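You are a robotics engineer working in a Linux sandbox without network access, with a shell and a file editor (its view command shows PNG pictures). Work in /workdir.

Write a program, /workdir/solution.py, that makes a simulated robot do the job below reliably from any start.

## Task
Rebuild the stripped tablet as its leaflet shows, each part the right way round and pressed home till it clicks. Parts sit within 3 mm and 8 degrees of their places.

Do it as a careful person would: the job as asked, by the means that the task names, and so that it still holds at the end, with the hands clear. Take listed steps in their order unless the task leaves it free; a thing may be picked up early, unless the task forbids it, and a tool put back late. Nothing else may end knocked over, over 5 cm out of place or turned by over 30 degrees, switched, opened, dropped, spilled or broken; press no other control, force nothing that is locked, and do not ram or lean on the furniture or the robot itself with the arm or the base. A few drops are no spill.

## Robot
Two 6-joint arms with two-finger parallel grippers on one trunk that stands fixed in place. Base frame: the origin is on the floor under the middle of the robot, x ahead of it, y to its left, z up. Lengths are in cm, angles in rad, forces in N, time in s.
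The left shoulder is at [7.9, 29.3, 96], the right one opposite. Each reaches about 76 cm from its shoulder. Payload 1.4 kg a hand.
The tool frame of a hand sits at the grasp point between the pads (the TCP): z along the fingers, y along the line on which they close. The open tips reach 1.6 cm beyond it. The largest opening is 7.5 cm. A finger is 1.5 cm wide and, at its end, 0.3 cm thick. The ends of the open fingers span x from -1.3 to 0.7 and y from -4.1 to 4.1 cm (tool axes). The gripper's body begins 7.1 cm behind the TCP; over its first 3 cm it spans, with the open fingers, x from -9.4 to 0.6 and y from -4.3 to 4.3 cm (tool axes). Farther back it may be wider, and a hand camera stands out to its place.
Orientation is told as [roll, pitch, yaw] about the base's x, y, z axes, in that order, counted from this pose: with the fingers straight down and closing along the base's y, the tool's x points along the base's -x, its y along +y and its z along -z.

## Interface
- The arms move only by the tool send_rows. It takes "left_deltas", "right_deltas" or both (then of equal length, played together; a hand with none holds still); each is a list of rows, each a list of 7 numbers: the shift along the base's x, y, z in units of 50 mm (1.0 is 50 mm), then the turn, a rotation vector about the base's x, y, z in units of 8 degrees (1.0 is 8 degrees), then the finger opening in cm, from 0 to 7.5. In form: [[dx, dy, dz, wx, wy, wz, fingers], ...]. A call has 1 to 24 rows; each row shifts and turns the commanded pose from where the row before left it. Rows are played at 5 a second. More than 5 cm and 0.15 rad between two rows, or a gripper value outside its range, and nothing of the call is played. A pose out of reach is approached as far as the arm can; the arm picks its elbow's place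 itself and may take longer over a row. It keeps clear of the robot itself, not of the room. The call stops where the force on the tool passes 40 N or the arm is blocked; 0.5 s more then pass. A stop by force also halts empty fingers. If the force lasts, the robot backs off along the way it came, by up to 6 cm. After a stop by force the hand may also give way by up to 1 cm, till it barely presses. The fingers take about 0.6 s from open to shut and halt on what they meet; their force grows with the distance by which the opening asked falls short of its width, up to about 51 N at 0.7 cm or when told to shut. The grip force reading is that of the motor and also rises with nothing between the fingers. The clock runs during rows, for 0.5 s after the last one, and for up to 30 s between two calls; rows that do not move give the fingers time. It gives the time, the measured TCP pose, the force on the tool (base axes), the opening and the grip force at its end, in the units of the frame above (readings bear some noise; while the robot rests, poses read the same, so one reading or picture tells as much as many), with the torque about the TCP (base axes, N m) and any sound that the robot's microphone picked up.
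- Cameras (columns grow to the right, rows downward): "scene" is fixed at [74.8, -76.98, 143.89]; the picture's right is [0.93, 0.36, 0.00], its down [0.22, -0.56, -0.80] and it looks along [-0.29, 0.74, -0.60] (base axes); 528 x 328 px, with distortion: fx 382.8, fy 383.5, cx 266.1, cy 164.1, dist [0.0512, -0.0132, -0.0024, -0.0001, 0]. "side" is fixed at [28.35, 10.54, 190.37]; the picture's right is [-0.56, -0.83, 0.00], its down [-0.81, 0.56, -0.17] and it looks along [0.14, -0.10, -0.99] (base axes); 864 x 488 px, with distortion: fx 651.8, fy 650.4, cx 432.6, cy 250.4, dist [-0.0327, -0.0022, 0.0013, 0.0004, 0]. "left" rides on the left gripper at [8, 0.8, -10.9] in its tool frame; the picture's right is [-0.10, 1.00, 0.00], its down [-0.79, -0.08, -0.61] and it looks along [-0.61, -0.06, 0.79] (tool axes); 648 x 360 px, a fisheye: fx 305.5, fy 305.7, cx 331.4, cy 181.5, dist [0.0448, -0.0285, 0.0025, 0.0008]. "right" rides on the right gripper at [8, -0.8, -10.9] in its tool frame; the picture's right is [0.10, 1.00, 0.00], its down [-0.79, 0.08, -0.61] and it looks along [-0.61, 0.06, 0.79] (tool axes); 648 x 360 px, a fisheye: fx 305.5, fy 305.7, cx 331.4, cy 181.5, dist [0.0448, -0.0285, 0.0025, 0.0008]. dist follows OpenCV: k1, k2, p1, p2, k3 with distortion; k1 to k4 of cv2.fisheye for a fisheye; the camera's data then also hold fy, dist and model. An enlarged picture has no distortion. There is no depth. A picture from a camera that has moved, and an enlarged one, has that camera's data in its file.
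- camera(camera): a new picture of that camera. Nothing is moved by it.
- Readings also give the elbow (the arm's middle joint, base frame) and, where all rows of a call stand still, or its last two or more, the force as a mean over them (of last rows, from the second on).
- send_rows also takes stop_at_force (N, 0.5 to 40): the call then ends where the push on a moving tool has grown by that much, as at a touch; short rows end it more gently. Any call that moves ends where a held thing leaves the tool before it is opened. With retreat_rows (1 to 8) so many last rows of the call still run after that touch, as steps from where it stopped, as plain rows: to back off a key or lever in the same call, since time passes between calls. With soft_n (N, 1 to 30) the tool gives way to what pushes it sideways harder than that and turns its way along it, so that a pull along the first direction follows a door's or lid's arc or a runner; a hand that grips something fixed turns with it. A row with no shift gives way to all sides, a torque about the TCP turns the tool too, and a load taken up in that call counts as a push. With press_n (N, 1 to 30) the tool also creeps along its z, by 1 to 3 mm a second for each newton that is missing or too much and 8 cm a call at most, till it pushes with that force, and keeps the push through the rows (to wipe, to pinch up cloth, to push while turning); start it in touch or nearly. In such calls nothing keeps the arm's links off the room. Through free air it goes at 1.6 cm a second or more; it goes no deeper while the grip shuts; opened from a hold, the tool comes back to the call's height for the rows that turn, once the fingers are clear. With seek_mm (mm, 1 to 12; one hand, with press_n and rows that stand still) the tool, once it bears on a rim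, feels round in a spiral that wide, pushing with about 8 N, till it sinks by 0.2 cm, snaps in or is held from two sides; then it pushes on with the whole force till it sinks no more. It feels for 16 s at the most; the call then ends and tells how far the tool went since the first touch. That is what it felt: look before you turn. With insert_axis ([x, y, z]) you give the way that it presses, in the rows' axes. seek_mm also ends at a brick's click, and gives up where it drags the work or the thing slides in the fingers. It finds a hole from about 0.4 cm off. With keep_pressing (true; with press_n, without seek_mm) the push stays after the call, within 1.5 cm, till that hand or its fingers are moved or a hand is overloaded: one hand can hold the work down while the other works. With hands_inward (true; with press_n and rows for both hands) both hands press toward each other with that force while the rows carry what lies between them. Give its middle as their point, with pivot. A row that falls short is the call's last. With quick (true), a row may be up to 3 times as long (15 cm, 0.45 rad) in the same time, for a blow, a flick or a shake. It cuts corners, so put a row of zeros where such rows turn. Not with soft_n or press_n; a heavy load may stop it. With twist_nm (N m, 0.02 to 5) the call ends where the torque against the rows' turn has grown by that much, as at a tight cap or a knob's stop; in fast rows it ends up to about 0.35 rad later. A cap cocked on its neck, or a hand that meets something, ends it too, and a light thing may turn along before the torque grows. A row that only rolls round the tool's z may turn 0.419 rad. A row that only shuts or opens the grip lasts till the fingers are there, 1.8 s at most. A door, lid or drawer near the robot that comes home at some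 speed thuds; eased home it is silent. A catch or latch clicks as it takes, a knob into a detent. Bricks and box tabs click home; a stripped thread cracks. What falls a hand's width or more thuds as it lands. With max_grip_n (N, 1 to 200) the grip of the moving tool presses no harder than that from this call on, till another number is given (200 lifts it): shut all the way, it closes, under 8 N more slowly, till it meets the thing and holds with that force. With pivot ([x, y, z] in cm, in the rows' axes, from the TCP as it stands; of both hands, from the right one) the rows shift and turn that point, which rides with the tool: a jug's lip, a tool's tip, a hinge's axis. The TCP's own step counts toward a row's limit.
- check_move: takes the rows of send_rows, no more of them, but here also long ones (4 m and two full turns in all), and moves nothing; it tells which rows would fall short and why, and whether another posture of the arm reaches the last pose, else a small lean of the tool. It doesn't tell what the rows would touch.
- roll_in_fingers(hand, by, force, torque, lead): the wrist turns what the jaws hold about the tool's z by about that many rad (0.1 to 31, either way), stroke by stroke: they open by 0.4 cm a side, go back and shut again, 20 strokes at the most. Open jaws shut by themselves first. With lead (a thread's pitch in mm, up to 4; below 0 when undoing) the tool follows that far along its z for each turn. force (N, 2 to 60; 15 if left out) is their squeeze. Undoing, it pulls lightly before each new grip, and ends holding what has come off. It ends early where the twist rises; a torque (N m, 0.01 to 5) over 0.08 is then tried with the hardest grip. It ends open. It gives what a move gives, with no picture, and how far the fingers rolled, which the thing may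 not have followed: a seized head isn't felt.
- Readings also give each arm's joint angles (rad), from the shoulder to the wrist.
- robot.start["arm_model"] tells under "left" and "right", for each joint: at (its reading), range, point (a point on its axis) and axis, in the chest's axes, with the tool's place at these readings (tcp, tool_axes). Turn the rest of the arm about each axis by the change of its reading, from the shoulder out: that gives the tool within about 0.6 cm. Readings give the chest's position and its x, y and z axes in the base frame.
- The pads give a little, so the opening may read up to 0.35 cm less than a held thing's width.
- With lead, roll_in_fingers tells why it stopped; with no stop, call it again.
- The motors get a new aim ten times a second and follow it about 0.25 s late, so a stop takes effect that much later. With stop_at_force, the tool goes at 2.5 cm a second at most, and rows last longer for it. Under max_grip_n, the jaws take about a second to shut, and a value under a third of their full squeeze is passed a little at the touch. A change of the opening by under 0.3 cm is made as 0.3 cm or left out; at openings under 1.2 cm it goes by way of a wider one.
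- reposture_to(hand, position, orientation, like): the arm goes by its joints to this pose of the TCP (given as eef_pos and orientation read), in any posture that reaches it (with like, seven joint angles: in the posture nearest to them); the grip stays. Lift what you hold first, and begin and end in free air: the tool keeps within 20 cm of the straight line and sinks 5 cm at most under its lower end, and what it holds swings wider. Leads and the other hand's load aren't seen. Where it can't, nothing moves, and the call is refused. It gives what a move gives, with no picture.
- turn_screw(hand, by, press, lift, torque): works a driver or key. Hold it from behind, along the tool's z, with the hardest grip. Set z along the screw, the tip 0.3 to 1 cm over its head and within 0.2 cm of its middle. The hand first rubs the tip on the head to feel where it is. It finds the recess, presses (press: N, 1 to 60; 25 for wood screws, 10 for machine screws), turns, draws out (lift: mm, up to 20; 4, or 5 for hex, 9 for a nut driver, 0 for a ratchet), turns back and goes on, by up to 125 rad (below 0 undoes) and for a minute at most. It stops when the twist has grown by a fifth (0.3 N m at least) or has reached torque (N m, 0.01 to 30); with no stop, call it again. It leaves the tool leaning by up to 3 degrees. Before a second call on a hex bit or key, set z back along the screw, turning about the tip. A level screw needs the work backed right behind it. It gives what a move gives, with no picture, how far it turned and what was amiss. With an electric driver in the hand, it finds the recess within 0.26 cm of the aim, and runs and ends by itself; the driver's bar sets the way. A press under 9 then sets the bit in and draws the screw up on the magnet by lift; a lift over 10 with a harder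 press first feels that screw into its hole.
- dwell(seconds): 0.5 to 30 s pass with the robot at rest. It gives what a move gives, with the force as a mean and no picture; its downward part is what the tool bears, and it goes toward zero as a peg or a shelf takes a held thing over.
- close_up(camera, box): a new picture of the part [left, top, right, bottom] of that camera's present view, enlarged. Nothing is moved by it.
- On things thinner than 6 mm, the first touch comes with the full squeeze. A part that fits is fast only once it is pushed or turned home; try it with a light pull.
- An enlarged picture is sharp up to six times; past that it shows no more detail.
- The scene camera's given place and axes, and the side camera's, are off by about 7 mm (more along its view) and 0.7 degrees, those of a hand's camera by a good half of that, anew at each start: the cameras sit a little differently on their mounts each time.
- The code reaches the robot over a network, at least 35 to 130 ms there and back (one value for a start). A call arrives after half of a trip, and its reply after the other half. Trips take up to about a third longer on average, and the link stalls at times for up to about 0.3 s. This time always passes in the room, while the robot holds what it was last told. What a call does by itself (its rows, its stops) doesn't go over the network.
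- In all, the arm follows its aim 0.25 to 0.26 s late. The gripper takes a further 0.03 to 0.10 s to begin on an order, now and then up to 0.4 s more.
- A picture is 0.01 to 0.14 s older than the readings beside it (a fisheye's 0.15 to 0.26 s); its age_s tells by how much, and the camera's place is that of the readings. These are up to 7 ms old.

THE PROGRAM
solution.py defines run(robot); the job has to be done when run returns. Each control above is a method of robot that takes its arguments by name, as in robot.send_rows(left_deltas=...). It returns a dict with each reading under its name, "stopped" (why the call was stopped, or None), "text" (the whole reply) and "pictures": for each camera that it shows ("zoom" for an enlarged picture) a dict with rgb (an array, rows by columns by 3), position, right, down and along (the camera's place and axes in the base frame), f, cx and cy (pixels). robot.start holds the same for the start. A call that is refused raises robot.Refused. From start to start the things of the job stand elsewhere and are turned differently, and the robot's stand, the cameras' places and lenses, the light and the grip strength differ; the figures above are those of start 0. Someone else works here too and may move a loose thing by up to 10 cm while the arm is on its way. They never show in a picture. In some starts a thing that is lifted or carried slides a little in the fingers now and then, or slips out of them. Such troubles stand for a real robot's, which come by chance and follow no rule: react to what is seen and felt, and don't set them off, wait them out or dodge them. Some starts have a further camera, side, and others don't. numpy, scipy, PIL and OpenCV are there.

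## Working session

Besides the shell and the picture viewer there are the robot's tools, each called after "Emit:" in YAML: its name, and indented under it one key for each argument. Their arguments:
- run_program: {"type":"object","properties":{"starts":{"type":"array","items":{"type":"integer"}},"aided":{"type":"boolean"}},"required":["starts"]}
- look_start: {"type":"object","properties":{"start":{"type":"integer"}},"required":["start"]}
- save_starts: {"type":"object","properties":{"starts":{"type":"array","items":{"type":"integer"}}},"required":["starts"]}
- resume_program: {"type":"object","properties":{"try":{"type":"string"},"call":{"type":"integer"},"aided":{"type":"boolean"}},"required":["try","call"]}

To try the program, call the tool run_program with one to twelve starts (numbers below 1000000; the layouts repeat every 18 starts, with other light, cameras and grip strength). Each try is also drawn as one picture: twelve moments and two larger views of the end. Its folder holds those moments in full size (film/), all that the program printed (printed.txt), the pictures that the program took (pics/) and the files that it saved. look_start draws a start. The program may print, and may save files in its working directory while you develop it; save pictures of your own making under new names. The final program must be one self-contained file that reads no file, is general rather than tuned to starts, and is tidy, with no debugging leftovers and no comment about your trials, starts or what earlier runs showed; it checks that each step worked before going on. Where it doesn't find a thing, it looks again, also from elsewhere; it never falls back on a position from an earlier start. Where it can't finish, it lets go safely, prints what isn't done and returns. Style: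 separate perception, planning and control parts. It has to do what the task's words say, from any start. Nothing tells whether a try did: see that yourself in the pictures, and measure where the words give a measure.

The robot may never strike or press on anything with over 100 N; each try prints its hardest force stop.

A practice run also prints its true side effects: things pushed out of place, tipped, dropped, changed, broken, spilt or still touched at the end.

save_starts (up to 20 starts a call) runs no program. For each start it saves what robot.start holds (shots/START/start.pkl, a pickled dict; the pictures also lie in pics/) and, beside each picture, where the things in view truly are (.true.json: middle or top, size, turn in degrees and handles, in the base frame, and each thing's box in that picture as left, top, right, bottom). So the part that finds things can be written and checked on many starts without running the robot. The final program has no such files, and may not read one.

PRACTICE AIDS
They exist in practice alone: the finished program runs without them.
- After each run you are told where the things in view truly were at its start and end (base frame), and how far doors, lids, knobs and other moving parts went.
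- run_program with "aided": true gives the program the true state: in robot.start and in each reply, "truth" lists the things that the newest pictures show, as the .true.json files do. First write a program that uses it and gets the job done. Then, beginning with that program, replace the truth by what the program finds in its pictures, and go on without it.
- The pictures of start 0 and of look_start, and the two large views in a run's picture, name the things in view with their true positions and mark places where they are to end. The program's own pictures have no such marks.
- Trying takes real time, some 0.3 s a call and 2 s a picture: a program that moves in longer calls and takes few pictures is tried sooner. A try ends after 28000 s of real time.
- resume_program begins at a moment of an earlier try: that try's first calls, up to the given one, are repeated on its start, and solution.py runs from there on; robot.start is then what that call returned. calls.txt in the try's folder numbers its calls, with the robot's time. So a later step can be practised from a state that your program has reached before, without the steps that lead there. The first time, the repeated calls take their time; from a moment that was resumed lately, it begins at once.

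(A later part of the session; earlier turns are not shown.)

```bash
cd /workdir && cat src/25_scene* src/30_kinematics*
```

```text
def spread(model):
    """The search's pixels per cm and step of yaw that suit a model's size."""
    density = np.clip(12 / np.sqrt(model.radius), 2.0, 12.0)
    return density, 2.2 / (model.radius * density)


def misfit(model, A, B):
    """How far a model's corners lie from each other at two poses, along B's x or y at the most."""
    return np.abs(apply(inv(B) @ A, model.corners) - model.corners)[:, :2].max()


class Thing:
    """A model at a pose in an anchor's frame; while a hand holds it, in that hand's frame."""

    def __init__(self, kind, anchor, local=np.eye(4), firm=True):
        self.kind, self.model = kind, MODELS[kind]
        self.anchor, self.local, self.holder = anchor, local, None
        self.grasped = None     # its pose in the hand when it was taken, or after it last slid
        self.firm = firm        # it lies level at a known height
        self.fixed = False      # it has clicked home
        self.lost = False       # it has to be looked for, starting where it was

    @property
    def pose(self):
        return (self.holder.hand(self.anchor) if self.holder else self.anchor.pose) @ self.local

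    @property
    def riding(self):
        """Whether it lies firmly on the shell or the tray that carries its anchor."""
        return self.firm and not self.holder and self.local[2, 3] > -0.1

    def rest(self, anchor, T, firm):
        self.anchor, self.local, self.holder = anchor, inv(anchor.pose) @ T, None
        self.firm, self.lost = firm, False


class Scene:
    """Everything found so far, kept up to date from the hands' pictures."""

    def __init__(self):
        self.things, self.bases = [], {}

    def add(self, *arguments):
        self.things.append(Thing(*arguments))
        return self.things[-1]

    def add_base(self, name, T):
        """The shell, or a tray with the parts that belong on its pedestals."""
        self.bases[name] = self.add(name, Anchor(T))
        for kind, x, y in TRAYS.get(name, []):
            if kind != "battery":
                self.add(kind, self.bases[name].anchor, flat(x, y, PEDESTAL))

    def move_anchor(self, anchor, T):
        """The shell or a tray has been moved, with what is on it; held things go by the new place too."""
        moved = Anchor(levelled(T, anchor.pose[2, 3]))
        for thing in self.things:
            if thing.anchor is anchor and (thing.riding or thing.holder):
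                thing.anchor = moved

    def nearest_anchor(self, T):
        def distance(base):
            return np.linalg.norm(np.maximum(np.abs((inv(base.pose) @ T)[:2, 3]) - base.model.size[:2] / 2, 0))
        return min(self.bases.values(), key=distance).anchor

    def lying(self, skip=()):
        return [t for t in self.things if not t.holder and not t.lost and t not in skip]

    def ground(self, points, skip=()):
        """The height of whatever is topmost at each point, the mat at the least."""
        heights = np.full(len(points), MAT_TOP)
        for thing in self.lying(skip):
            T = thing.pose
            if np.linalg.norm(points[:, :2] - T[:2, 3], axis=1).min() < thing.model.radius + 0.5:
                local = apply(inv(T), points)
                heights = np.maximum(heights, points[:, 2] + thing.model.height(local) - local[:, 2])
        return heights

    def under(self, model, T, skip=(), margin=0.0):
        """The ground's heights over a model's footprint, widened by a margin."""
        x, y = (np.linspace(-half, half, int(half / 0.2) + 3) for half in model.size[:2] / 2 + margin)
        return self.ground(apply(T, np.stack(np.broadcast_arrays(x[:, None], y, 0), -1).reshape(-1, 3)), skip)

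    # -- looking

    def bodies(self, arm, camera, skip):
        """The known things but those to skip, in the camera's frame."""
        return [(t.model, inv(arm.mount) @ t.local if t.holder is arm else inv(camera) @ t.pose)
                for t in self.things if not t.lost and t not in skip]

    def sight(self, arm, picture, anchor, skip=(), reach=0.0):
        """Tell the arm where it is from the things that ride on an anchor, searching for them
        within `reach` if need be. False if they don't show."""
        members = [t for t in self.lying(skip) if t.anchor is anchor and t.riding]
        if not members:
            return False
        believed, doubt = arm.hand(anchor), arm.belief.doubt(arm.q, anchor)
        camera, pivot = believed @ arm.mount, flat(*believed[:3, 3])
        group = [(t.model, inv(pivot) @ t.pose) for t in members]
        context = self.bodies(arm, camera, members)

        def guesses():
            yield inv(camera) @ pivot
            yaws = yaw_of(anchor.pose) + np.linspace(-0.32, 0.32, 9)
            for rise in (0, 1.2, -1.2, 2.4, -2.4)[:(reach > 0) * (5 if doubt[2] > 0.4 else 1)]:
                centre = anchor.pose[:3, 3] + (0, 0, rise)
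                for _, T in search(picture, camera, [(t.model, t.local) for t in members], centre, reach, yaws, 3, count=2):
                    yield inv(camera) @ T @ inv(anchor.pose) @ pivot

        best = fit(picture, group, inv(camera) @ pivot, 2 * doubt, context, 0.1 if doubt[:3].max() < 0.15 else 0.5)
        if best.score < 0.8 and doubt[:3].max() < 0.15:
            best = max(best, fit(picture, group, inv(camera) @ pivot, 2 * doubt, context, 0.5), key=lambda r: r.score)
        if best.score < 0.75 and (best.count > 200 * best.score or doubt[0] > 0.8):
            loose = np.maximum(3 * doubt, (2, 2, 0.3, 0.015, 0.015, 0.1))
            for guess in guesses():
                rough = fit(picture, group, guess, loose, context, 1.4)
                result = fit(picture, group, guess, loose, context, 0.3, rough.pose)
                if result.score > max(0.55, best.score + 0.08) and result.count > max(250, best.count):
                    best = result
                if best.score > 0.62:
                    break
        TRACE("sight", arm, picture, [(m, best.pose @ P) for m, P in group], context, best)  # DEV
        if best.score < 0.55 or best.count < 100 or best.score * best.count < 95:
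            return False
        hand = pivot @ inv(best.pose) @ inv(arm.mount)
        jump = apart(hand, believed)
        LOG("   JUMP", unstep(inv(believed) @ hand), doubt) if jump > 3 * doubt[:2].max() else 0  # DEV
        if arm.belief.knows(anchor) and jump > 2.5:
            self.move_anchor(anchor, believed @ inv(hand) @ anchor.pose)
            raise Setback("the shell or a tray has moved")
        if jump > 3 * doubt[:2].max():
            anchor.jolt(jump)
        arm.belief.note(arm.q, anchor, hand, 4 * best.covariance + np.diag(np.repeat([0.005, 0.0005], 3) ** 2))
        return True

    def measure(self, arm, picture, thing, expected, sigma, slack):
        """Fit a thing that is expected at a pose in its anchor's frame, or in the hand that
        holds it. The result's pose is in that same frame."""
        camera = arm.camera(thing.anchor)
        frame = inv(arm.mount) if thing.holder is arm else inv(camera) @ thing.anchor.pose
        context = self.bodies(arm, camera, [thing])
        result = fit(picture, [(thing.model, np.eye(4))], frame @ expected, sigma, context, slack)
        TRACE("measure " + thing.kind, arm, picture, [(thing.model, result.pose)], context, result)  # DEV
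        quality = result.score * min(1.0, result.count / 25, 3 * likeness(picture, thing.model, result.pose))
        return result._replace(pose=inv(frame) @ result.pose, score=quality)

    def hunt(self, picture, camera, thing, centre, reach):
        """Where a lost thing may be within reach of a place, the likeliest first, as (quality, pose)."""
        kind, model = thing.kind, thing.model
        density, stride = spread(model)
        period = SYMMETRY.get(kind, 2 * np.pi)
        yaws = np.linspace(0, period, int(period / stride) + 1, endpoint=False)
        group, eye, found = [(model, np.eye(4))], camera[:3, 3], []
        context = [(t.model, inv(camera) @ t.pose) for t in self.lying()]
        known = outlines(picture, context)
        middle = np.r_[centre[:2], MAT_TOP + 0.6]
        for _, rough in search(picture, camera, group, middle, reach, yaws, density, 8, False, known):
            ray = rough[:3, 3] - eye
            places = [pose(eye + ray * (z - eye[2]) / ray[2], rough[:3, :3]) for z in MAT_TOP + np.linspace(2, 0, 21)]
            guess = next(T for T in places if T[2, 3] < np.percentile(self.under(model, T), 72) + 0.06)
            result = max((fit(picture, group, inv(camera) @ guess @ flat(0, 0, 0, flip), (1, 1, 0.25, 0.07, 0.07, 0.2), slack=2 / density)
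                          for flip in (0, np.pi)[:1 + (period > 4)]), key=lambda r: r.score * r.count)
            uv = picture.project(apply(result.pose, model.points[~model.lower])).astype(int)
            shown = picture.shows(uv)
            novelty = 1 - known[tuple(uv[shown].T[::-1])].sum() / len(uv)
            quality = result.score * likeness(picture, model, result.pose) ** 0.3
            quality *= np.prod(np.minimum(1, (result.count / 40, 0.55 + novelty, 1.5 * shown.mean())))
            T = camera @ result.pose
            TRACE("hunt %s q=%.2f" % (kind, quality), None, picture, [(model, result.pose)], [], result) if quality > 0.3 else 0  # DEV
            twin = any(apart(t.pose, T) < max(2.0, 0.6 * model.radius) and t.kind == kind for t in self.lying())
            if quality > 0.4 and not twin and tilt_of(T) < 0.6:
                found.append((quality, T @ flat(0, 0, 0, period * np.round(wrap(yaw_of(thing.pose) - yaw_of(T)) / period))))
        return sorted(found, key=lambda item: -item[0])


# ============================================================================
# Planning
# ============================================================================

JOINTS = [0, 1, 3, 4, 5, 6]     # the six real joints among the seven readings
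DOWN = np.diag([-1.0, 1.0, -1.0])   # the tool's axes with the fingers straight down
OPEN = 7.5                      # the fingers' widest opening
STIFFNESS = np.array([8000, 8000, 8000, 1000, 1000, 1000.0])    # of the joints, in N cm per radian
SIGHT_LINE = np.array([-0.41, 0, 0.91])     # through the middle of the close view, in the hand's axes


class Chain:
    """One arm: a turning base, three joints in its plane, and two at the wrist."""

    def __init__(self, start, side):
        model = start["arm_model"][side]
        chest = pose(start["chest position"], np.array(start["chest axes"]).T)
        self.limits = np.array(model["range"])[JOINTS]
        self.points = apply(chest, np.array(model["point"])[JOINTS])
        self.axes = unit(np.array(model["axis"])[JOINTS] @ chest[:3, :3].T)
        self.tool = chest @ pose(model["tcp"], Rotation.from_matrix(np.array(model["tool_axes"]).T).as_matrix())
        self.tool, self.points, self.axes = self.frames(-np.array(model["at"])[JOINTS])
        self.wrist = np.array([self.points[5, 0], self.points[4, 1], self.points[4, 2]])

    def frames(self, q):
        """The tool's pose and every joint's point and axis at the angles q."""
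        T, points, axes = np.eye(4), [], []
        for point, axis, angle in zip(self.points, self.axes, q):
            points.append(apply(T, point))
            axes.append(T[:3, :3] @ axis)
            R = turn(axis * angle)
            T = T @ pose(point - R @ point, R)
        return T @ self.tool, np.array(points), np.array(axes)

    def forward(self, q):
        return self.frames(q)[0]

    def jacobian(self, q):
        """Shift of the TCP and turn of the tool (base axes) per radian of each joint."""
        T, points, axes = self.frames(q)
        return np.vstack([np.cross(axes, T[:3, 3] - points).T, axes.T])

    def lever(self, q, point):
        """Shift of a point that rides with the tool, per radian of each joint."""
        _, points, axes = self.frames(q)
        return np.cross(axes, point - points).T

    def inverse(self, T):
        """Joint angles for a tool pose, and the room left to the nearest limit:
        cm of stretch, or tenths of a radian at a joint. Below zero it is out of reach."""
        base, shoulder, elbow, forearm = self.points[:4]
        wrist = apply(T @ inv(self.tool), self.wrist)
        azimuth = np.arctan2(wrist[1] - base[1], wrist[0] - base[0])
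        plane = turn((0, 0, -azimuth))
        z = plane @ T[:3, 2]
        lean = np.arctan2(z[0], z[2]) % (2 * np.pi)
        span = (plane @ (wrist - base) + base - shoulder
                - (self.wrist[2] - forearm[2]) * np.array([np.sin(lean), 0, np.cos(lean)]))[[0, 2]]
        upper, lower = (elbow - shoulder)[[0, 2]], (forearm - elbow)[[0, 2]]
        a, b, c = (np.linalg.norm(v) for v in (upper, lower, span))
        bend = np.arccos(np.clip((c * c - a * a - b * b) / (2 * a * b), -1, 1))
        q = np.zeros(6)
        q[0] = azimuth * self.axes[0, 2]
        q[1] = np.arctan2(*span) - np.arctan2(b * np.sin(bend), a + b * np.cos(bend))
        q[2] = bend - np.arctan2(*lower)
        q[3] = lean - q[1] - q[2]
        q[4] = np.arccos(np.clip(z[1] * self.tool[1, 2], -1, 1))
        R = turn((0, 0, azimuth)) @ turn((0, lean, 0)) @ turn(self.axes[4] * q[4])
        q[5] = rotvec(R.T @ T[:3, :3] @ self.tool[:3, :3].T) @ self.axes[5]
        margins = np.minimum(q - self.limits[:, 0], self.limits[:, 1] - q)
        return q, min(a + b - c, 10 * margins.min())

    def solve(self, T):
        """Joint angles that match a pose within reach exactly."""
        q = self.inverse(T)[0]
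        for _ in range(2):
            now = self.forward(q)
            error = np.r_[T[:3, 3] - now[:3, 3], rotvec(T[:3, :3] @ now[:3, :3].T)]
            q = q + np.clip(np.linalg.lstsq(self.jacobian(q), error, rcond=1e-5)[0], -0.01, 0.01)
        return q
```

```bash
cd /workdir && cat src/35_planner* src/40_arm*
```

```text
def leaning(yaw, pitch, spin=0.0):
    """The hand's axes with the fingers leaning by `pitch` towards the direction `yaw`."""
    return turn((0, 0, yaw)) @ turn((0, -pitch, 0)) @ DOWN @ turn((0, 0, spin))


def self_clearance(tool):
    """How far the hand's camera stays from the robot's shoulders and platform."""
    x, y, z = apply(tool, CAMERA)
    return min(np.hypot(x - 6, abs(y) - 30) - 13, max(x - 20.5, z - 92))


Grip = namedtuple("Grip", "cost hand width")    # the hand's pose in the part's frame
Hold = namedtuple("Hold", "cost arm grip pose opening")     # a grip on a part at a pose
Poke = namedtuple("Poke", "cost arm hand tip")  # closed fingers; `tip` is their lowest point in the hand

CAMERA = (8.0, 0, -10.9)        # in the tool's frame
FINGER_THICKNESS = 0.35
BULK = np.array([(x, side * y, z) for side in (-1, 1) for x, y, z in (
    (0.3, 4.3, -8.7), (-9.9, 4.3, -8.7), (2, 6.5, -12), (-6, 6.5, -12), (11.3, 2.5, -10.2), (11.3, 0.5, -10.2))])
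BLADE = np.array([(x, 0, -depth) for depth in (0, 0.4, 1.0, 2.5)
                  for x in np.linspace(0, -FINGER_END - 1.02 * depth, 4)])


def grips(kind):
    """Every way of taking a part from above, the handiest first."""
    handling = HANDLING[kind]
    size = handling.size or MODELS[kind].size[:2]
    found = []
    for quarter, degrees in itertools.product(range(4), (0, 10, 20, 28, 34, 38, -10, -20, -30)):
        length, width = size[quarter % 2], size[1 - quarter % 2]
        if width > OPEN - 1:
            continue
        pitch, yaw = np.radians(degrees), quarter * np.pi / 2
        back = np.interp(degrees, (-30, -20, 0, 10, 20, 35), (0.9, 0.85, 0.5, 0.4, 0.25, 0.08))
        height = handling.tips + FINGER_END * max(0, -np.sin(pitch))
        for offset in (length / 2 - 1) * np.array((0, -0.5, 0.5, -1, 1) if length > 3.4 else (0,)):
            cost = np.interp(degrees, (-30, -10, 0, 10, 20, 28, 38), (4.0, 1.0, 0.1, 0, 0.4, 1.5, 6.0))
            cost += 0.35 * abs(offset) + 0.5 * (width > length + 1)
            hand = pose(turn((0, 0, yaw)) @ (offset - back, 0, height), leaning(yaw, pitch))
            found.append(Grip(cost, hand, width))
    return sorted(found, key=lambda grip: grip.cost)


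class Planner:
    """Chooses hands, grips and resting places by what they cost in reach and room."""

    HANDOVER = 4.0      # the cost of laying a part down on the way

    def __init__(self, scene, arms):
        self.scene, self.arms = scene, arms

    def stance(self, arm, hand, anchor, skip=()):
        """What it costs an arm to hold its hand at a pose; None if it can't."""
        if arm.chain.inverse(hand @ inv(HAND))[1] < -3:
            return None
        tool = arm.belief.tool(hand, anchor, 1)
        q, room = arm.chain.inverse(tool)
        if room < 0.55 or arm.chain.inverse(lifted(tool, 5))[1] < 0.3 or self_clearance(tool) < 0:
            return None
        bulk = apply(hand, BULK)
        if (bulk[:, 2] - self.scene.ground(bulk, skip)).min() < 0.35:
            return None
        return 1.2 * max(0, 2.5 - room) + 2 * max(0, abs(q[4] - np.pi / 2) - 0.6) + 0.15 * abs(q[5])

    def finger_room(self, thing, hand, width, floor):
        """How far each finger can stand off a part before it meets something that rises above its floor."""
        offsets = np.arange(0.06, 1.7, 0.12)
        points = np.array([BLADE + (0, side * (width / 2 + offset), 0) for offset in offsets for side in (-1, 1)])
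        points = apply(hand, points.reshape(-1, 3))
        ground = self.scene.ground(points, [thing])
        depth = np.where(ground > floor + 0.03, ground - points[:, 2], 0).reshape(len(offsets), -1).max(1)
        return np.r_[offsets[depth > 0.1], 1.8][0] - 0.06 - FINGER_THICKNESS

    def hold(self, arm, thing, grip, T, anchor, picking):
        """The hold of a grip on a thing at the pose T; None if the arm can't get there."""
        cost = self.stance(arm, T @ grip.hand, anchor, [thing])
        if cost is None:
            return None
        room = self.finger_room(thing, T @ grip.hand, grip.width, T[2, 3])
        gap = np.clip(room - 0.2, 0.3, 1.0) if picking else 0.25
        cost += 2 * max(0, (0.9 if picking else 0.6) - room) + 25 * max(0, (0.35 if picking else 0.2) - room)
        return Hold(cost, arm, grip, T, min(OPEN, grip.width + 2 * gap))

    def holds(self, thing, T, anchor, picking, options=None):
        options = options or itertools.product(self.arms, grips(thing.kind))
        return [h for h in (self.hold(arm, thing, grip, T, anchor, picking) for arm, grip in options) if h]

    def landing(self, thing, start, goal, anchor):
        """The best hold with which a grip ends at the goal. A part that is out of
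        level reach is put down on its near edge and let fall flat."""
        options = []
        for roll in (0, 0.05, 0.1, 0.15, 0.2, 0.25, 0.3, 0.36):
            drop = start.grip.width * np.sin(roll)
            for side in (-1, 1) if roll else (1,):
                across = unit(start.grip.hand[:3, 1] * (1, 1, 0)) * side
                edge = pose(-across * start.grip.width / 2)
                T = goal @ edge @ pose(rot=turn(np.cross(across, (0, 0, roll)))) @ inv(edge)
                end = self.hold(start.arm, thing, start.grip, T, anchor, False)
                if end:
                    options.append(end._replace(cost=end.cost + 6 * drop + 12 * roll))
            if options and (not roll or len(options) > 2) or thing.kind != "main board":
                break
        return min(options, key=lambda h: h.cost, default=None)

    def resting_places(self, thing, off_shell):
        """Level, free places to lay a thing down for a while, with their anchors."""
        shell, model, places = self.scene.bases["shell"], thing.model, []
        if thing.kind == "cover":
            for name, yaw in itertools.product(TRAYS, np.radians(np.arange(0, 360, 30))):
                tray = self.scene.bases[name]
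                T = tray.pose @ flat(0, 0, 0, yaw)
                places.append((levelled(T, self.scene.under(model, T, [thing]).max() - 0.7), tray.anchor))
            return places
        spots = [(x, y) for x in range(-20, 21, 4) for y in (-12.5, 12.5)]
        spots += [(x, y) for x in (-17, 17) for y in (-8, -4, 0, 4)]
        spots += [] if off_shell else [(x, -1.2) for x in (-4, 0, 4)]
        for (x, y), yaw in itertools.product(spots, np.radians(np.arange(0, 360, 45))):
            T = shell.pose @ flat(x, y, 0, yaw)
            if np.abs(apply(flat(x, y, 0, yaw), model.corners)[:, 1]).max() < 16.5:
                heights = self.scene.under(model, T, [thing], 0.7)
                if np.ptp(heights) < 0.05:
                    places.append((levelled(T, heights.max()), shell.anchor))
        return places

    def route(self, thing, goal, held=None, aside=False):
        """The next leg of a thing's way to the goal as (hold at its start, hold at its end,
        the end's anchor, whether that is the goal); None if no hand can take it."""
        shell = self.scene.bases["shell"].anchor
        starts = [held] if held else self.holds(thing, thing.pose, thing.anchor, True)
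        starts = sorted((s._replace(cost=s.cost + s.grip.cost) for s in starts), key=lambda h: h.cost)
        best, bound = None, np.inf
        for start in () if aside else starts:
            end = self.landing(thing, start, goal, shell) if start.cost < bound else None
            if end and start.cost + end.cost < bound:
                best, bound = (start, end, shell, True), start.cost + end.cost
        if not starts or bound < starts[0].cost + self.HANDOVER + 2:
            return best
        lasts = [self.landing(thing, Hold(0, arm, grip, None, None), goal, shell)
                 for arm, grip in itertools.product(self.arms, grips(thing.kind))]
        lasts = sorted((h._replace(cost=h.cost + h.grip.cost) for h in lasts if h), key=lambda h: h.cost)
        for T, anchor in self.resting_places(thing, aside or thing.kind == "battery"):
            if not held and apart(T, thing.pose) < 3 and abs(wrap(yaw_of(T) - yaw_of(thing.pose))) < 0.4:
                continue
            onward = self.cheapest(thing, lasts, T, anchor, True, 20)
            rest = onward[0] if onward else 25 + 4 * abs(wrap(yaw_of(T) - yaw_of(goal))) + 0.2 * T[0, 3]
            rest += self.HANDOVER + 0.03 * apart(T, goal)
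            first = self.cheapest(thing, starts, T, anchor, False, bound - rest)
            if first:
                best, bound = (*first[1:], anchor, False), first[0] + rest
        return best

    def cheapest(self, thing, holds, T, anchor, picking, bound):
        """Of holds sorted by cost, the one whose grip also does best at T, as (cost, it, its hold at T)."""
        best = None
        for hold in holds:
            if hold.cost >= bound:
                break
            other = self.hold(hold.arm, thing, hold.grip, T, anchor, picking)
            if other and hold.cost + other.cost < bound:
                bound = hold.cost + other.cost
                best = bound, hold, other
        return best

    def poke(self, thing, point, force, prefer=None):
        """The best way to put closed fingers on a point of a thing and push down; None if there is none."""
        options = []
        for arm, degrees, swing, spin in itertools.product(
                self.arms, (0, 10, 20, 28, 34, 40, 46, 52), (0, -0.4, 0.4), np.radians(np.arange(-90, 91, 30))):
            outward = point - arm.chain.points[0]
            R = leaning(np.arctan2(outward[1], outward[0]) + swing, np.radians(degrees), spin)
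            ends = np.array([(x, y, 0) for x in (0, -FINGER_END) for y in (-0.33, 0.33)])
            tip = np.average(ends, 0, np.exp(-ends @ R[2] / 0.05))
            hand = pose(point - R @ tip, R)
            cost = (degrees / 20) ** 2 + abs(swing) + 0.4 * abs(spin) + 0.04 * np.hypot(*outward[:2])
            options.append(Poke(cost + 1.5 * (arm is not prefer), arm, hand, tip))
        best = None
        for option in sorted(options, key=lambda o: o.cost):
            if best and option.cost >= best.cost:
                break
            cost = self.stance(option.arm, option.hand, thing.anchor)
            if cost is None:
                continue
            chain = option.arm.chain
            q = chain.inverse(option.arm.belief.tool(option.hand, thing.anchor, 1))[0]
            aim = chain.forward(q - force * chain.lever(q, point)[2] / STIFFNESS)
            blade = apply(option.hand, np.vstack([BLADE + (0, y, 0) for y in (-0.5, 0.5)]))
            cost += option.cost + 10 * max(0, (self.scene.ground(blade, [thing]) - blade[:, 2]).max() + 0.05)
            cost += max(0, -self_clearance(aim)) + 5 * max(0, -chain.inverse(aim)[1])
            if best is None or cost < best.cost:
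                best = option._replace(cost=cost)
        return best

    def post(self, eye):
        """A hand pose beside the shell from which it sees in under a cover that the other hand holds."""
        shell, side, options = self.scene.bases["shell"], np.sign(eye.chain.points[0, 1]), []
        for swing, degrees, distance in itertools.product((0.55, 0.3, 0, -0.3), (26, 18, 32), (36, 42)):
            R = leaning(yaw_of(shell.pose) + (swing if side > 0 else np.pi - swing), np.radians(degrees))
            hand = pose(apply(shell.pose, (-4 * side, 0, 0)) - R @ (eye.mount[:3, 3] + distance * SIGHT_LINE), R)
            cost = self.stance(eye, hand, shell.anchor)
            if cost is not None:
                options.append((cost - 2 * abs(swing) + abs(degrees - 26) / 8 + distance / 6, hand))
        if not options:
            raise Setback("nowhere to look from")
        return min(options, key=lambda option: option[0])[1]

    def vantage(self, point, anchor, distance, arms=None):
        """An arm and a hand pose from which a point shows in the middle of the close view."""
        best = None
        for arm, degrees, yaw, extra in itertools.product(
                arms or self.arms, (0, -12, 12, 24), np.radians(np.arange(-120, 121, 20)), (0, 6, 14)):
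            cost = abs(degrees) / 12 + extra / 4
            cost += 0.02 * np.linalg.norm(point[:2] - arm.chain.points[0, :2]) + 0.5 * arm.parked
            if best and cost >= best[0]:
                continue
            R = leaning(yaw, np.radians(degrees))
            hand = pose(point - R @ (arm.mount[:3, 3] + (distance + extra) * SIGHT_LINE), R)
            stance = self.stance(arm, hand, anchor)
            if stance is not None and (best is None or cost + stance < best[0]):
                best = cost + stance, arm, hand
        return best and best[1:]


# ============================================================================
# Control
# ============================================================================

PLAY = np.array([0.010, 0.028, 0.015, 0.019, 0.019, 0.014])     # how far a sliding joint trails its aim
BACKLASH = np.array([0.0027, 0, 0, 0, 0, 0])                    # how far a link may stay behind its motor
SHOULDER = np.eye(6)[1]                                         # the joint that raises and lowers the arm
CLOSE_VIEW = [200, 10, 460, 200]                                # the fingertips and what lies round them


class Arm:
    """One arm, steered joint by joint so that each joint's friction can be made up for."""

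    def __init__(self, robot, side):
        self.robot, self.side = robot, side
        self.chain = Chain(robot.start, side)
        self.belief = Belief(self.chain)
        self.q = None
        self.read(robot.start)
        self.command, self.aim, self.opening = self.tool, self.q, OPEN
        self.told_mount = inv(self.tool) @ Picture(robot.start["pictures"][side]).told
        self.mount = inv(HAND) @ self.told_mount
        self.play = np.array([PLAY, PLAY])      # going up, going down
        self.parked, self.clicks = False, 0

    # -- readings

    def read(self, reply):
        """Joint angles, sharpened by the finer reading of the tool's pose."""
        q, position, angles, self.width = (np.array(reply[f"{self.side}_{name}"], float)
                                           for name in ("joint angles", "eef_pos", "orientation", "width"))
        q, R = q[JOINTS], Rotation.from_euler("xyz", angles).as_matrix() @ DOWN
        now, scale = self.chain.forward(q), np.repeat([0.1, 1.0], 3)
        error = np.r_[position - now[:3, 3], rotvec(R @ now[:3, :3].T)] * scale
        J = self.chain.jacobian(q) * scale[:, None]
        self.update(q + np.linalg.solve(J.T @ J + np.eye(6), J.T @ error))

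    def update(self, q):
        self.q = q if self.q is None else np.clip(self.q, q - BACKLASH, q + BACKLASH)
        self.tool = self.chain.forward(self.q)

    def hand(self, anchor):
        return self.belief.hand(self.q, anchor)

    def camera(self, anchor):
        return self.hand(anchor) @ self.mount

    def picture(self, view=CLOSE_VIEW):
        picture = Picture(self.robot.close_up(camera=self.side, box=view)["pictures"]["zoom"])
        self.update(self.chain.solve(picture.told @ inv(self.told_mount)))
        hide_hand(picture, self.mount, self.width)
        return picture

    def lever(self, anchor, point):
        """Shift of a point (in the hand's frame) per radian of each joint."""
        wrist = apply(inv(self.chain.tool @ HAND), self.chain.wrist)
        reach = self.hand(anchor)[:3, :3] @ (point - wrist)
        return self.chain.lever(self.q, apply(self.tool @ HAND, wrist) + reach)

    # -- raw motion

    def play_rows(self, rows, **options):
        """Returns what cut the rows short, if anything did."""
        reply = self.robot.send_rows(**{f"{self.side}_deltas": rows}, **options)
        self.read(reply)
        lines = reply["text"].splitlines()
        self.clicks += sum("heard" in line and ("snap" in line or "click" in line) for line in lines)
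        [LOG("   HEARD", line) for line in lines if "heard" in line]  # DEV
        return reply["stopped"] or next((line for line in lines if "out of reach" in line), None)

    def send(self, aims, **options):
        """Play joint aims, one a row."""
        rows, stride = [], 2.95 if options.get("quick") else 0.98
        for aim in aims:
            T = self.chain.forward(aim)
            shift, spin = T[:3, 3] - self.command[:3, 3], rotvec(T[:3, :3] @ self.command[:3, :3].T)
            count = int(max(np.linalg.norm(shift) / 5, np.linalg.norm(spin) / 0.15) / stride) + 1
            rows += [(np.r_[shift / 5, np.degrees(spin) / 8] / count).tolist() + [self.opening]] * count
            self.command = T
        self.aim = aims[-1]
        before = self.q  # DEV
        for first in range(0, len(rows), 24):
            trouble = self.play_rows(rows[first:first + 24], **options)
            if trouble:
                self.recover()
                raise Setback(trouble)
        MOTION(self, before, aims)  # DEV

    def recover(self):
        """After a stop the command is lost: draw back and set it anew."""
        for _ in range(3):
            outward = (self.tool[:3, 3] - self.chain.points[0]) * (1, 1, 0)
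            away = unit(unit(outward) * np.clip((38 - np.linalg.norm(outward)) / 25, -0.6, 0.6) + (0, 0, 1))
            self.play_rows([[*(0.25 * away).tolist(), 0, 0, 0, self.opening]] * 4)
            if self.reposture(pose(away) @ self.tool):
                return
        self.command = self.tool

    def reposture(self, T):
        """Go to a tool pose in one swing; this also tells where the command stands."""
        angles = Rotation.from_matrix(T[:3, :3] @ DOWN).as_euler("xyz")
        try:
            reply = self.robot.reposture_to(hand=self.side, position=T[:3, 3].tolist(), orientation=angles.tolist(),
                                            like=np.insert(self.q, 2, 0).tolist())
        except self.robot.Refused:
            return False
        self.read(reply)
        self.command, self.aim = T, self.chain.solve(T)
        return not reply["stopped"]

    def synchronise(self):
        """Set the command anew: hard pushes and the other arm's stops shift it unannounced."""
        self.reposture(self.chain.forward(self.rest()))

    def fingers(self, opening, **options):
        self.opening = float(np.clip(opening, 0, OPEN))
        self.send([self.rest()], **options)

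    # -- motion that makes up for friction

    def lead(self, direction):
        """How far the aim must run ahead of joints that are to move that way, or to stay."""
        return np.where(direction > 0, self.play[0], np.where(direction < 0, -self.play[1], (self.play[0] - self.play[1]) / 2))

    def rest(self):
        """The aim at which no joint is urged either way."""
        return self.q + self.lead(np.zeros(6))

    def follow(self, path, load=None):
        """Move through joint angles, one a row, and come to rest at the last.
        `load` is added to the aims; without one the move also measures the friction."""
        path = np.array([self.q, *path])
        direction, aims, run = np.zeros(6), [], np.zeros(6)
        for k in range(1, len(path)):
            ahead = path[min(k + 2, len(path) - 1)] - path[k - 1]
            turning = np.where(np.abs(ahead) > 0.003, np.sign(ahead), direction)
            run = np.where(turning == direction, run, 0) + np.abs(path[k] - path[k - 1])
            direction = turning
            aims.append(path[k] + self.lead(direction) + (0 if load is None else load))
        self.send(aims + aims[-1:])
        if load is None:
            self.learn(direction * (run > 0.015))

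    def learn(self, direction):
        """Take note of how far the joints that have just slid freely stay behind their aims."""
        lag = np.clip((self.aim - self.q) * direction, 0.2 * PLAY, 2.5 * PLAY)
        for row, way in enumerate((1, -1)):
            self.play[row] += np.where(direction == way, 0.35 * (lag - self.play[row]), 0)

    def line(self, start, end, pace):
        """Joint angles from start to end, eased, with the tool's height changing evenly
        and its camera clear of the robot."""
        A, B = self.chain.forward(start), self.chain.forward(end)
        length = max(np.linalg.norm(B[:3, 3] - A[:3, 3]) / pace, np.abs(end - start).max() / 0.11)
        path = []
        for share in np.linspace(0, 1, int(1.25 * length) + 3)[1:-1]:
            share = 0.5 * share + 0.25 * (1 - np.cos(np.pi * share))
            T = self.chain.forward(start + share * (end - start))
            T[2, 3] = A[2, 3] + share * (B[2, 3] - A[2, 3])
            T[:2, 3] += unit(T[:2, 3] - self.chain.points[0, :2]) * max(0, -1 - self_clearance(T))
            path.append(self.chain.inverse(T)[0])
        return path + [end]

    def glide(self, goal, pace=1.5, load=None):
        self.follow(self.line(self.q, goal, pace), load)

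    def travel(self, above, goal):
        """Straight up to one posture and across to another."""
        rise = self.line(self.q, above, 2.0) if np.abs(above - self.q).max() > 0.004 else []
        self.follow(rise + self.line(above, goal, 4.0))

    def nudge(self, steps):
        """Turn stuck wrist joints by a few milliradians with short pulses."""
        if np.abs(steps).max() > 0.024:
            steps = steps * (np.abs(steps) > 0.008)
            return self.follow([self.q + steps / 2, self.q + steps])
        way, count = np.sign(steps) * (np.abs(steps) > 0.0008), int(np.abs(steps).max() / 0.008) + 1
        self.send([self.q + self.lead(way) + way * (0.007 + 2.8 * np.abs(steps) / count), self.rest()] * count)

    def sink(self, depth, touching=False):
        """Lower the tool (or raise it) by the shoulder alone, while friction holds the other joints.
        Unless it may be touching something, it goes on till it has got there."""
        rate = -self.chain.jacobian(self.q)[2, 1]
        goal, way = self.q[1] + depth / rate, np.sign(depth / rate) * SHOULDER
        for _ in range(1 if touching else 4):
            start, run = self.q + self.lead(way), (goal - self.q[1]) * SHOULDER
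            start += way * max(0, way @ (self.aim - start))
            before, count = self.q, int(abs(run[1] * rate) / 0.35) + 2
            self.send([start + run * min(1, k / count) for k in range(1, count + 2)])
            if not touching and way @ (self.q - before) > 0.004:
                self.learn(way)
            if (goal - self.q[1]) * way[1] * abs(rate) < 0.12 + 0.15 * abs(depth):
                break
        self.relax()

    def relax(self):
        """Take the urge off the joints, so that none slips on later."""
        self.send([self.rest()])

    def ramp(self, aim, count):
        self.send([self.aim + (aim - self.aim) * min(1, k / count) for k in range(1, count + 2)])
```

```bash
cd /workdir && cat src/50_skills*
```

```text
Tolerance = namedtuple("Tolerance", "along across height tilt yaw")     # across is the way the fingers close
WIDE_VIEW = [150, 0, 510, 220]
PARKING = 26, 48, 96            # x, distance from the middle, z


class Skills:
    """What the hands can do with a thing, each under the eye of their cameras."""

    def __init__(self, robot):
        self.scene = Scene()
        self.arms = [Arm(robot, side) for side in ("left", "right")]
        self.planner = Planner(self.scene, self.arms)

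    @property
    def shell(self):
        return self.scene.bases["shell"].anchor

    def other(self, arm):
        return self.arms[arm is self.arms[0]]

    # -- getting about

    def park(self, arm):
        x, y, z = PARKING
        y *= np.sign(arm.chain.points[0, 1])
        arm.synchronise()
        above = lifted(arm.tool, np.clip(86 - arm.tool[2, 3], 0, 8))
        arm.travel(arm.chain.solve(above), arm.chain.solve(pose((x, y, z), leaning(np.sign(y) * 0.7, 0))))
        arm.parked = True

    def go(self, arm, hand, anchor, opening, load=0.0, alone=True):
        """Take the hand to a pose, low over whatever is on the way; `load` hangs below the fingertips."""
        if alone and not self.other(arm).parked:
            self.park(self.other(arm))
        arm.synchronise()
        if abs(opening - arm.opening) > 0.3 and arm.hand(anchor)[2, 3] < MAT_TOP + 1.6:
            arm.sink(arm.hand(anchor)[2, 3] - MAT_TOP - 2.0)
        arm.opening = opening
        here, arm.parked = arm.hand(anchor), False
        if apart(here, hand) > 2.5 or np.linalg.norm(rotvec(inv(here) @ hand)) > 0.3:
            way = np.linspace(here[:2, 3], hand[:2, 3], 12)
            tops = [t.pose[2, 3] + t.model.high[2] for t in self.scene.lying()
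                    if np.linalg.norm(way - t.pose[:2, 3], axis=1).min() < 16]
            height = max(tops + [MAT_TOP + 1.2]) + 2.6 + load
            ends = [lifted(T, max(0, height - T[2, 3])) for T in (here, hand)]
            arm.travel(*(arm.belief.joints(T, anchor) for T in ends))
            if hand[2, 3] > height - 0.3:
                return
        elif hand[2, 3] > here[2, 3] + 1:
            return arm.travel(*(arm.belief.joints(T, anchor) for T in (lifted(here, hand[2, 3] - here[2, 3]), hand)))
        self.glide(arm, hand, anchor)

    def glide(self, arm, hand, anchor):
        tool = arm.belief.tool(hand, anchor)
        if arm.chain.inverse(tool)[1] < 0.15:
            raise Setback("out of reach")
        arm.glide(arm.chain.solve(tool))

    def servo(self, arm, anchor, look, target, point, tolerance, hover=0.0, tries=14):
        """Look and step till a point of the hand (in its own frame) is where target() wants it.
        With `hover` it ends that much higher, on the arc along which the shoulder will lower it."""
        gain, last = np.ones(6), np.zeros(6)
        for count in range(tries + 1):
            look()
            tool = arm.belief.tool(target(), anchor, q=arm.q)
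            if arm.chain.inverse(tool)[1] < 0.15:
                raise Setback("out of reach")
            goal, lever = arm.chain.solve(tool), arm.lever(anchor, point)
            spin = arm.chain.jacobian(arm.q)[3:]
            if np.linalg.norm(np.r_[lever[:2], 8 * spin] @ (goal - arm.q)) > (2.8 if hover else 1.2):
                raise Setback("the work is not where it was")
            across = unit(arm.tool[:3, 1] * (1, 1, 0))
            weights = np.vstack([np.cross(across, (0, 0, 1)) @ lever / tolerance.along, across @ lever / tolerance.across,
                                 spin[:2] / tolerance.tilt, spin[2] / tolerance.yaw])
            if hover:
                weights -= np.outer(weights[:, 1], lever[2] / lever[2, 1])
            error, excess = weights @ (goal - arm.q), lever[2] @ (arm.q - goal) - hover
            LOG("      servo", (error * (tolerance.along, tolerance.across, tolerance.tilt, tolerance.tilt, tolerance.yaw)).round(3), "z %.2f" % excess, "|e| %.1f" % np.linalg.norm(error))  # DEV
            level = abs(excess) < tolerance.height * (1 + 0.04 * count)
            if np.linalg.norm(error) < 1.2 + 0.05 * count and level or count == tries:
                return
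            steps, wrist = np.zeros(6), weights[:, 3:]
            steps[3:] = np.linalg.solve(wrist.T @ wrist + 100 * np.eye(3), wrist.T @ error)
            if np.linalg.norm(error - weights @ steps) > 0.9 + 0.04 * count or abs(excess) > 1.5:
                goal[1] += hover / lever[2, 1]
                arm.glide(goal)
                gain, last = np.ones(6), np.zeros(6)
            elif not level:
                arm.sink(excess)
            else:
                stuck = (steps * last > 0) & (np.abs(steps) > 0.6 * np.abs(last))
                gain, last = np.where(stuck, np.minimum(1.6 * gain, 3.0), 1.0), steps
                arm.nudge(steps + np.clip((gain - 1) * steps, -0.005, 0.005))

    # -- looking

    def observe(self, arm, thing, reach=3.0):
        """Take a picture and update where a lying thing is, and the hand with it."""
        picture = arm.picture()
        level = self.scene.sight(arm, picture, thing.anchor, [thing], reach) and thing.firm
        height, tilt = (0.03, 0.006) if level else (0.3, 0.04)
        best = None
        for slack, spin in ((0.35, 0.1), (1.2, 0.3)):
            result = self.scene.measure(arm, picture, thing, thing.local, (slack, slack, height, tilt, tilt, spin), slack)
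            best = result if best is None or result.score > best.score else best
            if best.score > 0.7:
                break
        if best.score < 0.6:
            thing.lost = True
            found = self.scene.hunt(picture, arm.camera(thing.anchor), thing, thing.pose[:3, 3], 4.0)
            if found and found[0][0] > max(0.5, best.score + 0.05):
                return thing.rest(thing.anchor, found[0][1], False)
            if best.score < 0.45:
                raise Setback(f"the {thing.kind} is not where it was")
        thing.local, thing.lost = levelled(best.pose, thing.local[2, 3]) if level else best.pose, False

    def inspect(self, arm, thing):
        """Take a picture and update where the hand is, and a held thing in it."""
        self.check_grip(arm, thing)
        picture = arm.picture()
        self.scene.sight(arm, picture, thing.anchor, reach=4.0 * (thing.kind != "cover"))
        result = self.scene.measure(arm, picture, thing, thing.grasped, (0.08, 0.08, 0.02, 0.02, 0.02, 0.04), 0.2)
        if result.score < 0.6 or misfit(thing.model, result.pose, thing.grasped) > 0.12:
            loose = self.scene.measure(arm, picture, thing, thing.grasped, (0.5, 0.5, 0.15, 0.15, 0.15, 0.1), 0.9)
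            if loose.score > max(0.45, result.score + 0.03):
                LOG("   SLID", unstep(inv(thing.grasped) @ loose.pose))  # DEV
                result, thing.grasped = loose, loose.pose
        if result.score > 0.45:
            thing.local = result.pose

    def watch(self, arm, thing):
        """Update where the cover is, which hides the shell from the hand above it, by the other hand's view."""
        eye = self.other(arm)
        if eye.parked:
            self.go(eye, self.planner.post(eye), self.shell, OPEN, alone=False)
            eye.relax()
        picture = eye.picture()
        self.scene.sight(eye, picture, self.shell, reach=3.0)
        expected = inv(self.shell.pose) @ thing.pose
        result = max((self.scene.measure(eye, picture, thing, expected, (1, 1, 0.5, 0.05, 0.05, 0.05), slack)
                      for slack in (0.4, 1.5)), key=lambda r: r.score)
        if result.score < 0.4:
            raise Setback(f"the {thing.kind} does not show")
        if thing.holder:
            noise = np.diag(np.repeat([0.01, 0.001], 3) ** 2)
            arm.belief.note(arm.q, self.shell, self.shell.pose @ result.pose @ inv(thing.local), noise)
        else:
            thing.local = result.pose
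        LOG("   watch", unstep(result.pose), TRUTH(thing))  # DEV

    def check_grip(self, arm, thing):
        if arm.width < min(HANDLING[thing.kind].size or thing.model.size[:2]) - 0.55:
            thing.rest(thing.anchor, levelled(thing.pose, MAT_TOP), False)
            thing.lost = True
            raise Setback(f"the {thing.kind} is not in the fingers")

    def look_at(self, point, anchor, distance, view=CLOSE_VIEW, **choice):
        """Take a hand to where it sees a point. Returns the arm, its picture and whether the anchor showed."""
        vantage = self.planner.vantage(point, anchor, distance, **choice)
        if vantage is None:
            raise Setback("nowhere to look from")
        arm, hand = vantage
        self.go(arm, hand, anchor, OPEN)
        picture = arm.picture(view)
        return arm, picture, self.scene.sight(arm, picture, anchor, reach=11.0)

    # -- handling

    def pick(self, hold, thing):
        """Close the fingers on a thing, and find how it sits in them."""
        arm, grip, anchor = hold.arm, hold.grip, thing.anchor
        hover, gap = thing.model.high[2] - HANDLING[thing.kind].tips + 0.5, (hold.opening - grip.width) / 2
        middle = np.array([-FINGER_END / 2, 0, 0])

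        def target():
            return thing.pose @ grip.hand

        def look():
            self.observe(arm, thing)

        self.go(arm, lifted(target(), hover + 3), anchor, hold.opening)
        self.observe(arm, thing, 11.0)
        if misfit(thing.model, thing.pose, hold.pose) > 2.0:
            raise Setback(f"the {thing.kind} has moved")
        self.glide(arm, lifted(target(), hover), anchor)
        tilt = min(0.06, 0.15 / grip.width)
        self.servo(arm, anchor, look, target, middle, Tolerance(0.2, min(0.2, 0.4 * gap), 0.3, tilt, 0.04), hover)
        excess = arm.hand(anchor)[2, 3] - target()[2, 3]
        if thing.model.high[2] < 0.45 and np.median(self.scene.under(thing.model, thing.pose, [thing], 0.5)[:8]) > thing.pose[2, 3] - 0.3:
            arm.sink(excess + 0.35, True)     # a thin part on flat ground is taken with the tips on that ground
        else:
            arm.sink(excess)
            self.servo(arm, anchor, look, lambda: lifted(target(), -0.09), middle,
                       Tolerance(0.35, 0.25, 0.2, 2 * tilt, 0.08), tries=5)
        self.close(arm, thing, hold)
        arm.sink(-0.9)
        self.check_grip(arm, thing)

    def close(self, arm, thing, hold):
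        arm.fingers(0, max_grip_n=40 if thing.kind == "cover" else 22)
        try:
            if abs(arm.width - hold.grip.width + 0.1) > 0.4:
                raise Setback(f"the fingers missed the {thing.kind}")
            hand = arm.hand(thing.anchor)
            across = unit(hand[:3, 1] * (1, 1, 0))
            centred = pose(across * (across @ (hand[:3, 3] - thing.pose[:3, 3]))) @ thing.pose
            thing.rest(thing.anchor, centred, thing.firm)
            self.observe(arm, thing)
        except Setback:
            arm.fingers(hold.opening)
            arm.sink(-1.5)
            raise
        thing.local = thing.grasped = inv(arm.hand(thing.anchor)) @ thing.pose
        thing.holder = arm
        LOG("   closed w %.2f" % arm.width, "tips at", inv(thing.local)[:3, 3])  # DEV

    def place(self, hold, thing, anchor, allowed, watched=False):
        """Put a held thing down at the hold's pose, with no corner farther off than allowed."""
        arm, model = hold.arm, thing.model
        thing.anchor, floor = anchor, apply(hold.pose, model.corners)[:, 2].min()
        tips = apply(hold.pose @ inv(thing.local), np.vstack([BLADE[:4] + (0, side * (arm.width / 2 + 0.2), 0) for side in (-1, 1)]))
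        drop = np.clip((self.scene.ground(tips) - tips[:, 2]).max(), 0, 0.5)    # the fingertips land first by so much
        goal, hover = lifted(hold.pose, drop), 0.5 + 0.03 * model.radius
        tolerance = Tolerance(0.45 * allowed, 0.45 * allowed, 0.22, min(0.05, max(0.2, 0.4 * allowed) / model.radius),
                              0.4 * allowed / model.radius)

        def target():
            return goal @ inv(thing.local)

        def gap():
            return apply(thing.pose, model.corners)[:, 2].min() - floor - drop

        def look():
            self.watch(arm, thing) if watched else self.inspect(arm, thing)

        if watched:
            self.inspect(arm, thing)
        self.go(arm, lifted(target(), hover + 2.5 + 2 * watched), anchor, 0.0, max(0, HANDLING[thing.kind].tips) + 0.2 + 0.05 * model.radius)
        look()
        self.glide(arm, lifted(target(), hover), anchor)
        for attempt in range(5):
            self.servo(arm, anchor, look, target, thing.local[:3, 3], tolerance, hover)
            for _ in range(3):
                arm.sink(gap() + 0.13 + 1.5 * arm.belief.doubt(arm.q, anchor)[2], True)
                look()
                LOG("   landed", unstep(inv(goal) @ thing.pose), "gap %.2f drop %.2f" % (gap(), drop))  # DEV
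                if gap() < 0.13:
                    break
            if misfit(model, thing.pose, goal) < allowed * (1 + 0.1 * attempt):
                break
            if attempt < 4:
                arm.sink(gap() - hover)
        T = levelled(thing.pose, floor)
        arm.fingers(hold.opening)
        thing.rest(anchor, T, thing.kind != "cover")
        anchor.jolt(0.1)
        arm.sink(HANDLING[thing.kind].tips - model.high[2] - 0.9)
        self.watch(arm, thing) if watched else self.observe(arm, thing)
        LOG("   lies", unstep(inv(levelled(goal, floor)) @ thing.pose))  # DEV
        return arm

    def touch(self, poke, thing, point, look, precision):
        """Set closed fingers lightly on a point of a thing."""
        arm, anchor = poke.arm, thing.anchor
        offset = pose(-point()) @ poke.hand

        def target():
            return pose(point()) @ offset

        near = apart(arm.hand(anchor), target()) < 2.5
        if near:
            arm.fingers(0)
        self.go(arm, lifted(target(), 0.8 if near else 3.0), anchor, 0.0)
        if not near:
            look()
            self.glide(arm, lifted(target(), 0.8), anchor)
        self.servo(arm, anchor, look, target, poke.tip, Tolerance(precision, precision, 0.45, 0.1, 0.2), 0.8)
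        arm.sink(arm.hand(anchor)[2, 3] - target()[2, 3] + 0.35, True)
        return -arm.lever(anchor, poke.tip)[2] / STIFFNESS      # the aim's offset for each newton downwards

    def press(self, thing, spot, forces, prefer):
        """Push a thing down at a spot in short, ever firmer strokes till it clicks."""
        def point():
            return apply(thing.pose, (*spot, thing.model.height(np.array([spot], float))[0]))

        def look():
            self.scene.sight(poke.arm, poke.arm.picture(), thing.anchor, reach=3.0)

        poke = self.planner.poke(thing, point(), max(forces), prefer)
        if poke is None:
            raise Setback(f"the {thing.kind} is out of reach")
        arm, clicks = poke.arm, poke.arm.clicks
        newton = self.touch(poke, thing, point, look, min(0.3, 0.15 * thing.model.size[:2].min()))
        base = arm.q + arm.lead(SHOULDER)
        arm.ramp(base + 5 * newton, 2)
        for force in forces:
            if arm.clicks > clicks:
                break
            aims = [base + share * newton for share in (0.5 * force, force, force, force, 0.5 * force, 5)]
            arm.send(aims, quick=True)
            LOG("   pushed", force, "lag %.1f" % np.linalg.norm(arm.chain.forward(aims[1])[:3, 3] - arm.tool[:3, 3]), "tip", apply(inv(thing.pose) @ arm.hand(thing.anchor), poke.tip))  # DEV
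        arm.ramp(arm.rest(), 2)
        arm.sink(-1.2)
        thing.anchor.jolt(0.4)
        return arm

    def drag(self, thing, distance=8.0):
        """Slide a thing that no grip can reach towards the robot, under a fingertip."""
        inset = np.array([(x, y, 0) for x in (-1, 0, 1) for y in (-1, 0, 1)]) * np.maximum(thing.model.size / 2 - 1, 0)
        inset[:, 2] = thing.model.height(inset)
        pokes = [(self.planner.poke(thing, apply(thing.pose, spot), 8), spot) for spot in inset]
        pokes = [(poke, spot) for poke, spot in pokes if poke]
        if not pokes:
            raise Setback(f"the {thing.kind} is out of reach")
        poke, spot = min(pokes, key=lambda item: item[0].cost)
        arm, anchor = poke.arm, thing.anchor
        newton = self.touch(poke, thing, lambda: apply(thing.pose, spot), lambda: self.observe(arm, thing), 0.35)
        shift = pose(distance * unit((arm.chain.points[0] - thing.pose[:3, 3]) * (1, 1, 0)))
        arm.ramp(arm.aim + 6 * newton, 3)
        arm.glide(arm.belief.joints(shift @ arm.hand(anchor), anchor), 0.6, 6 * newton)
        arm.ramp(arm.rest(), 2)
        arm.sink(-2.0)
        thing.rest(anchor, shift @ thing.pose, False)
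        thing.lost = True
```

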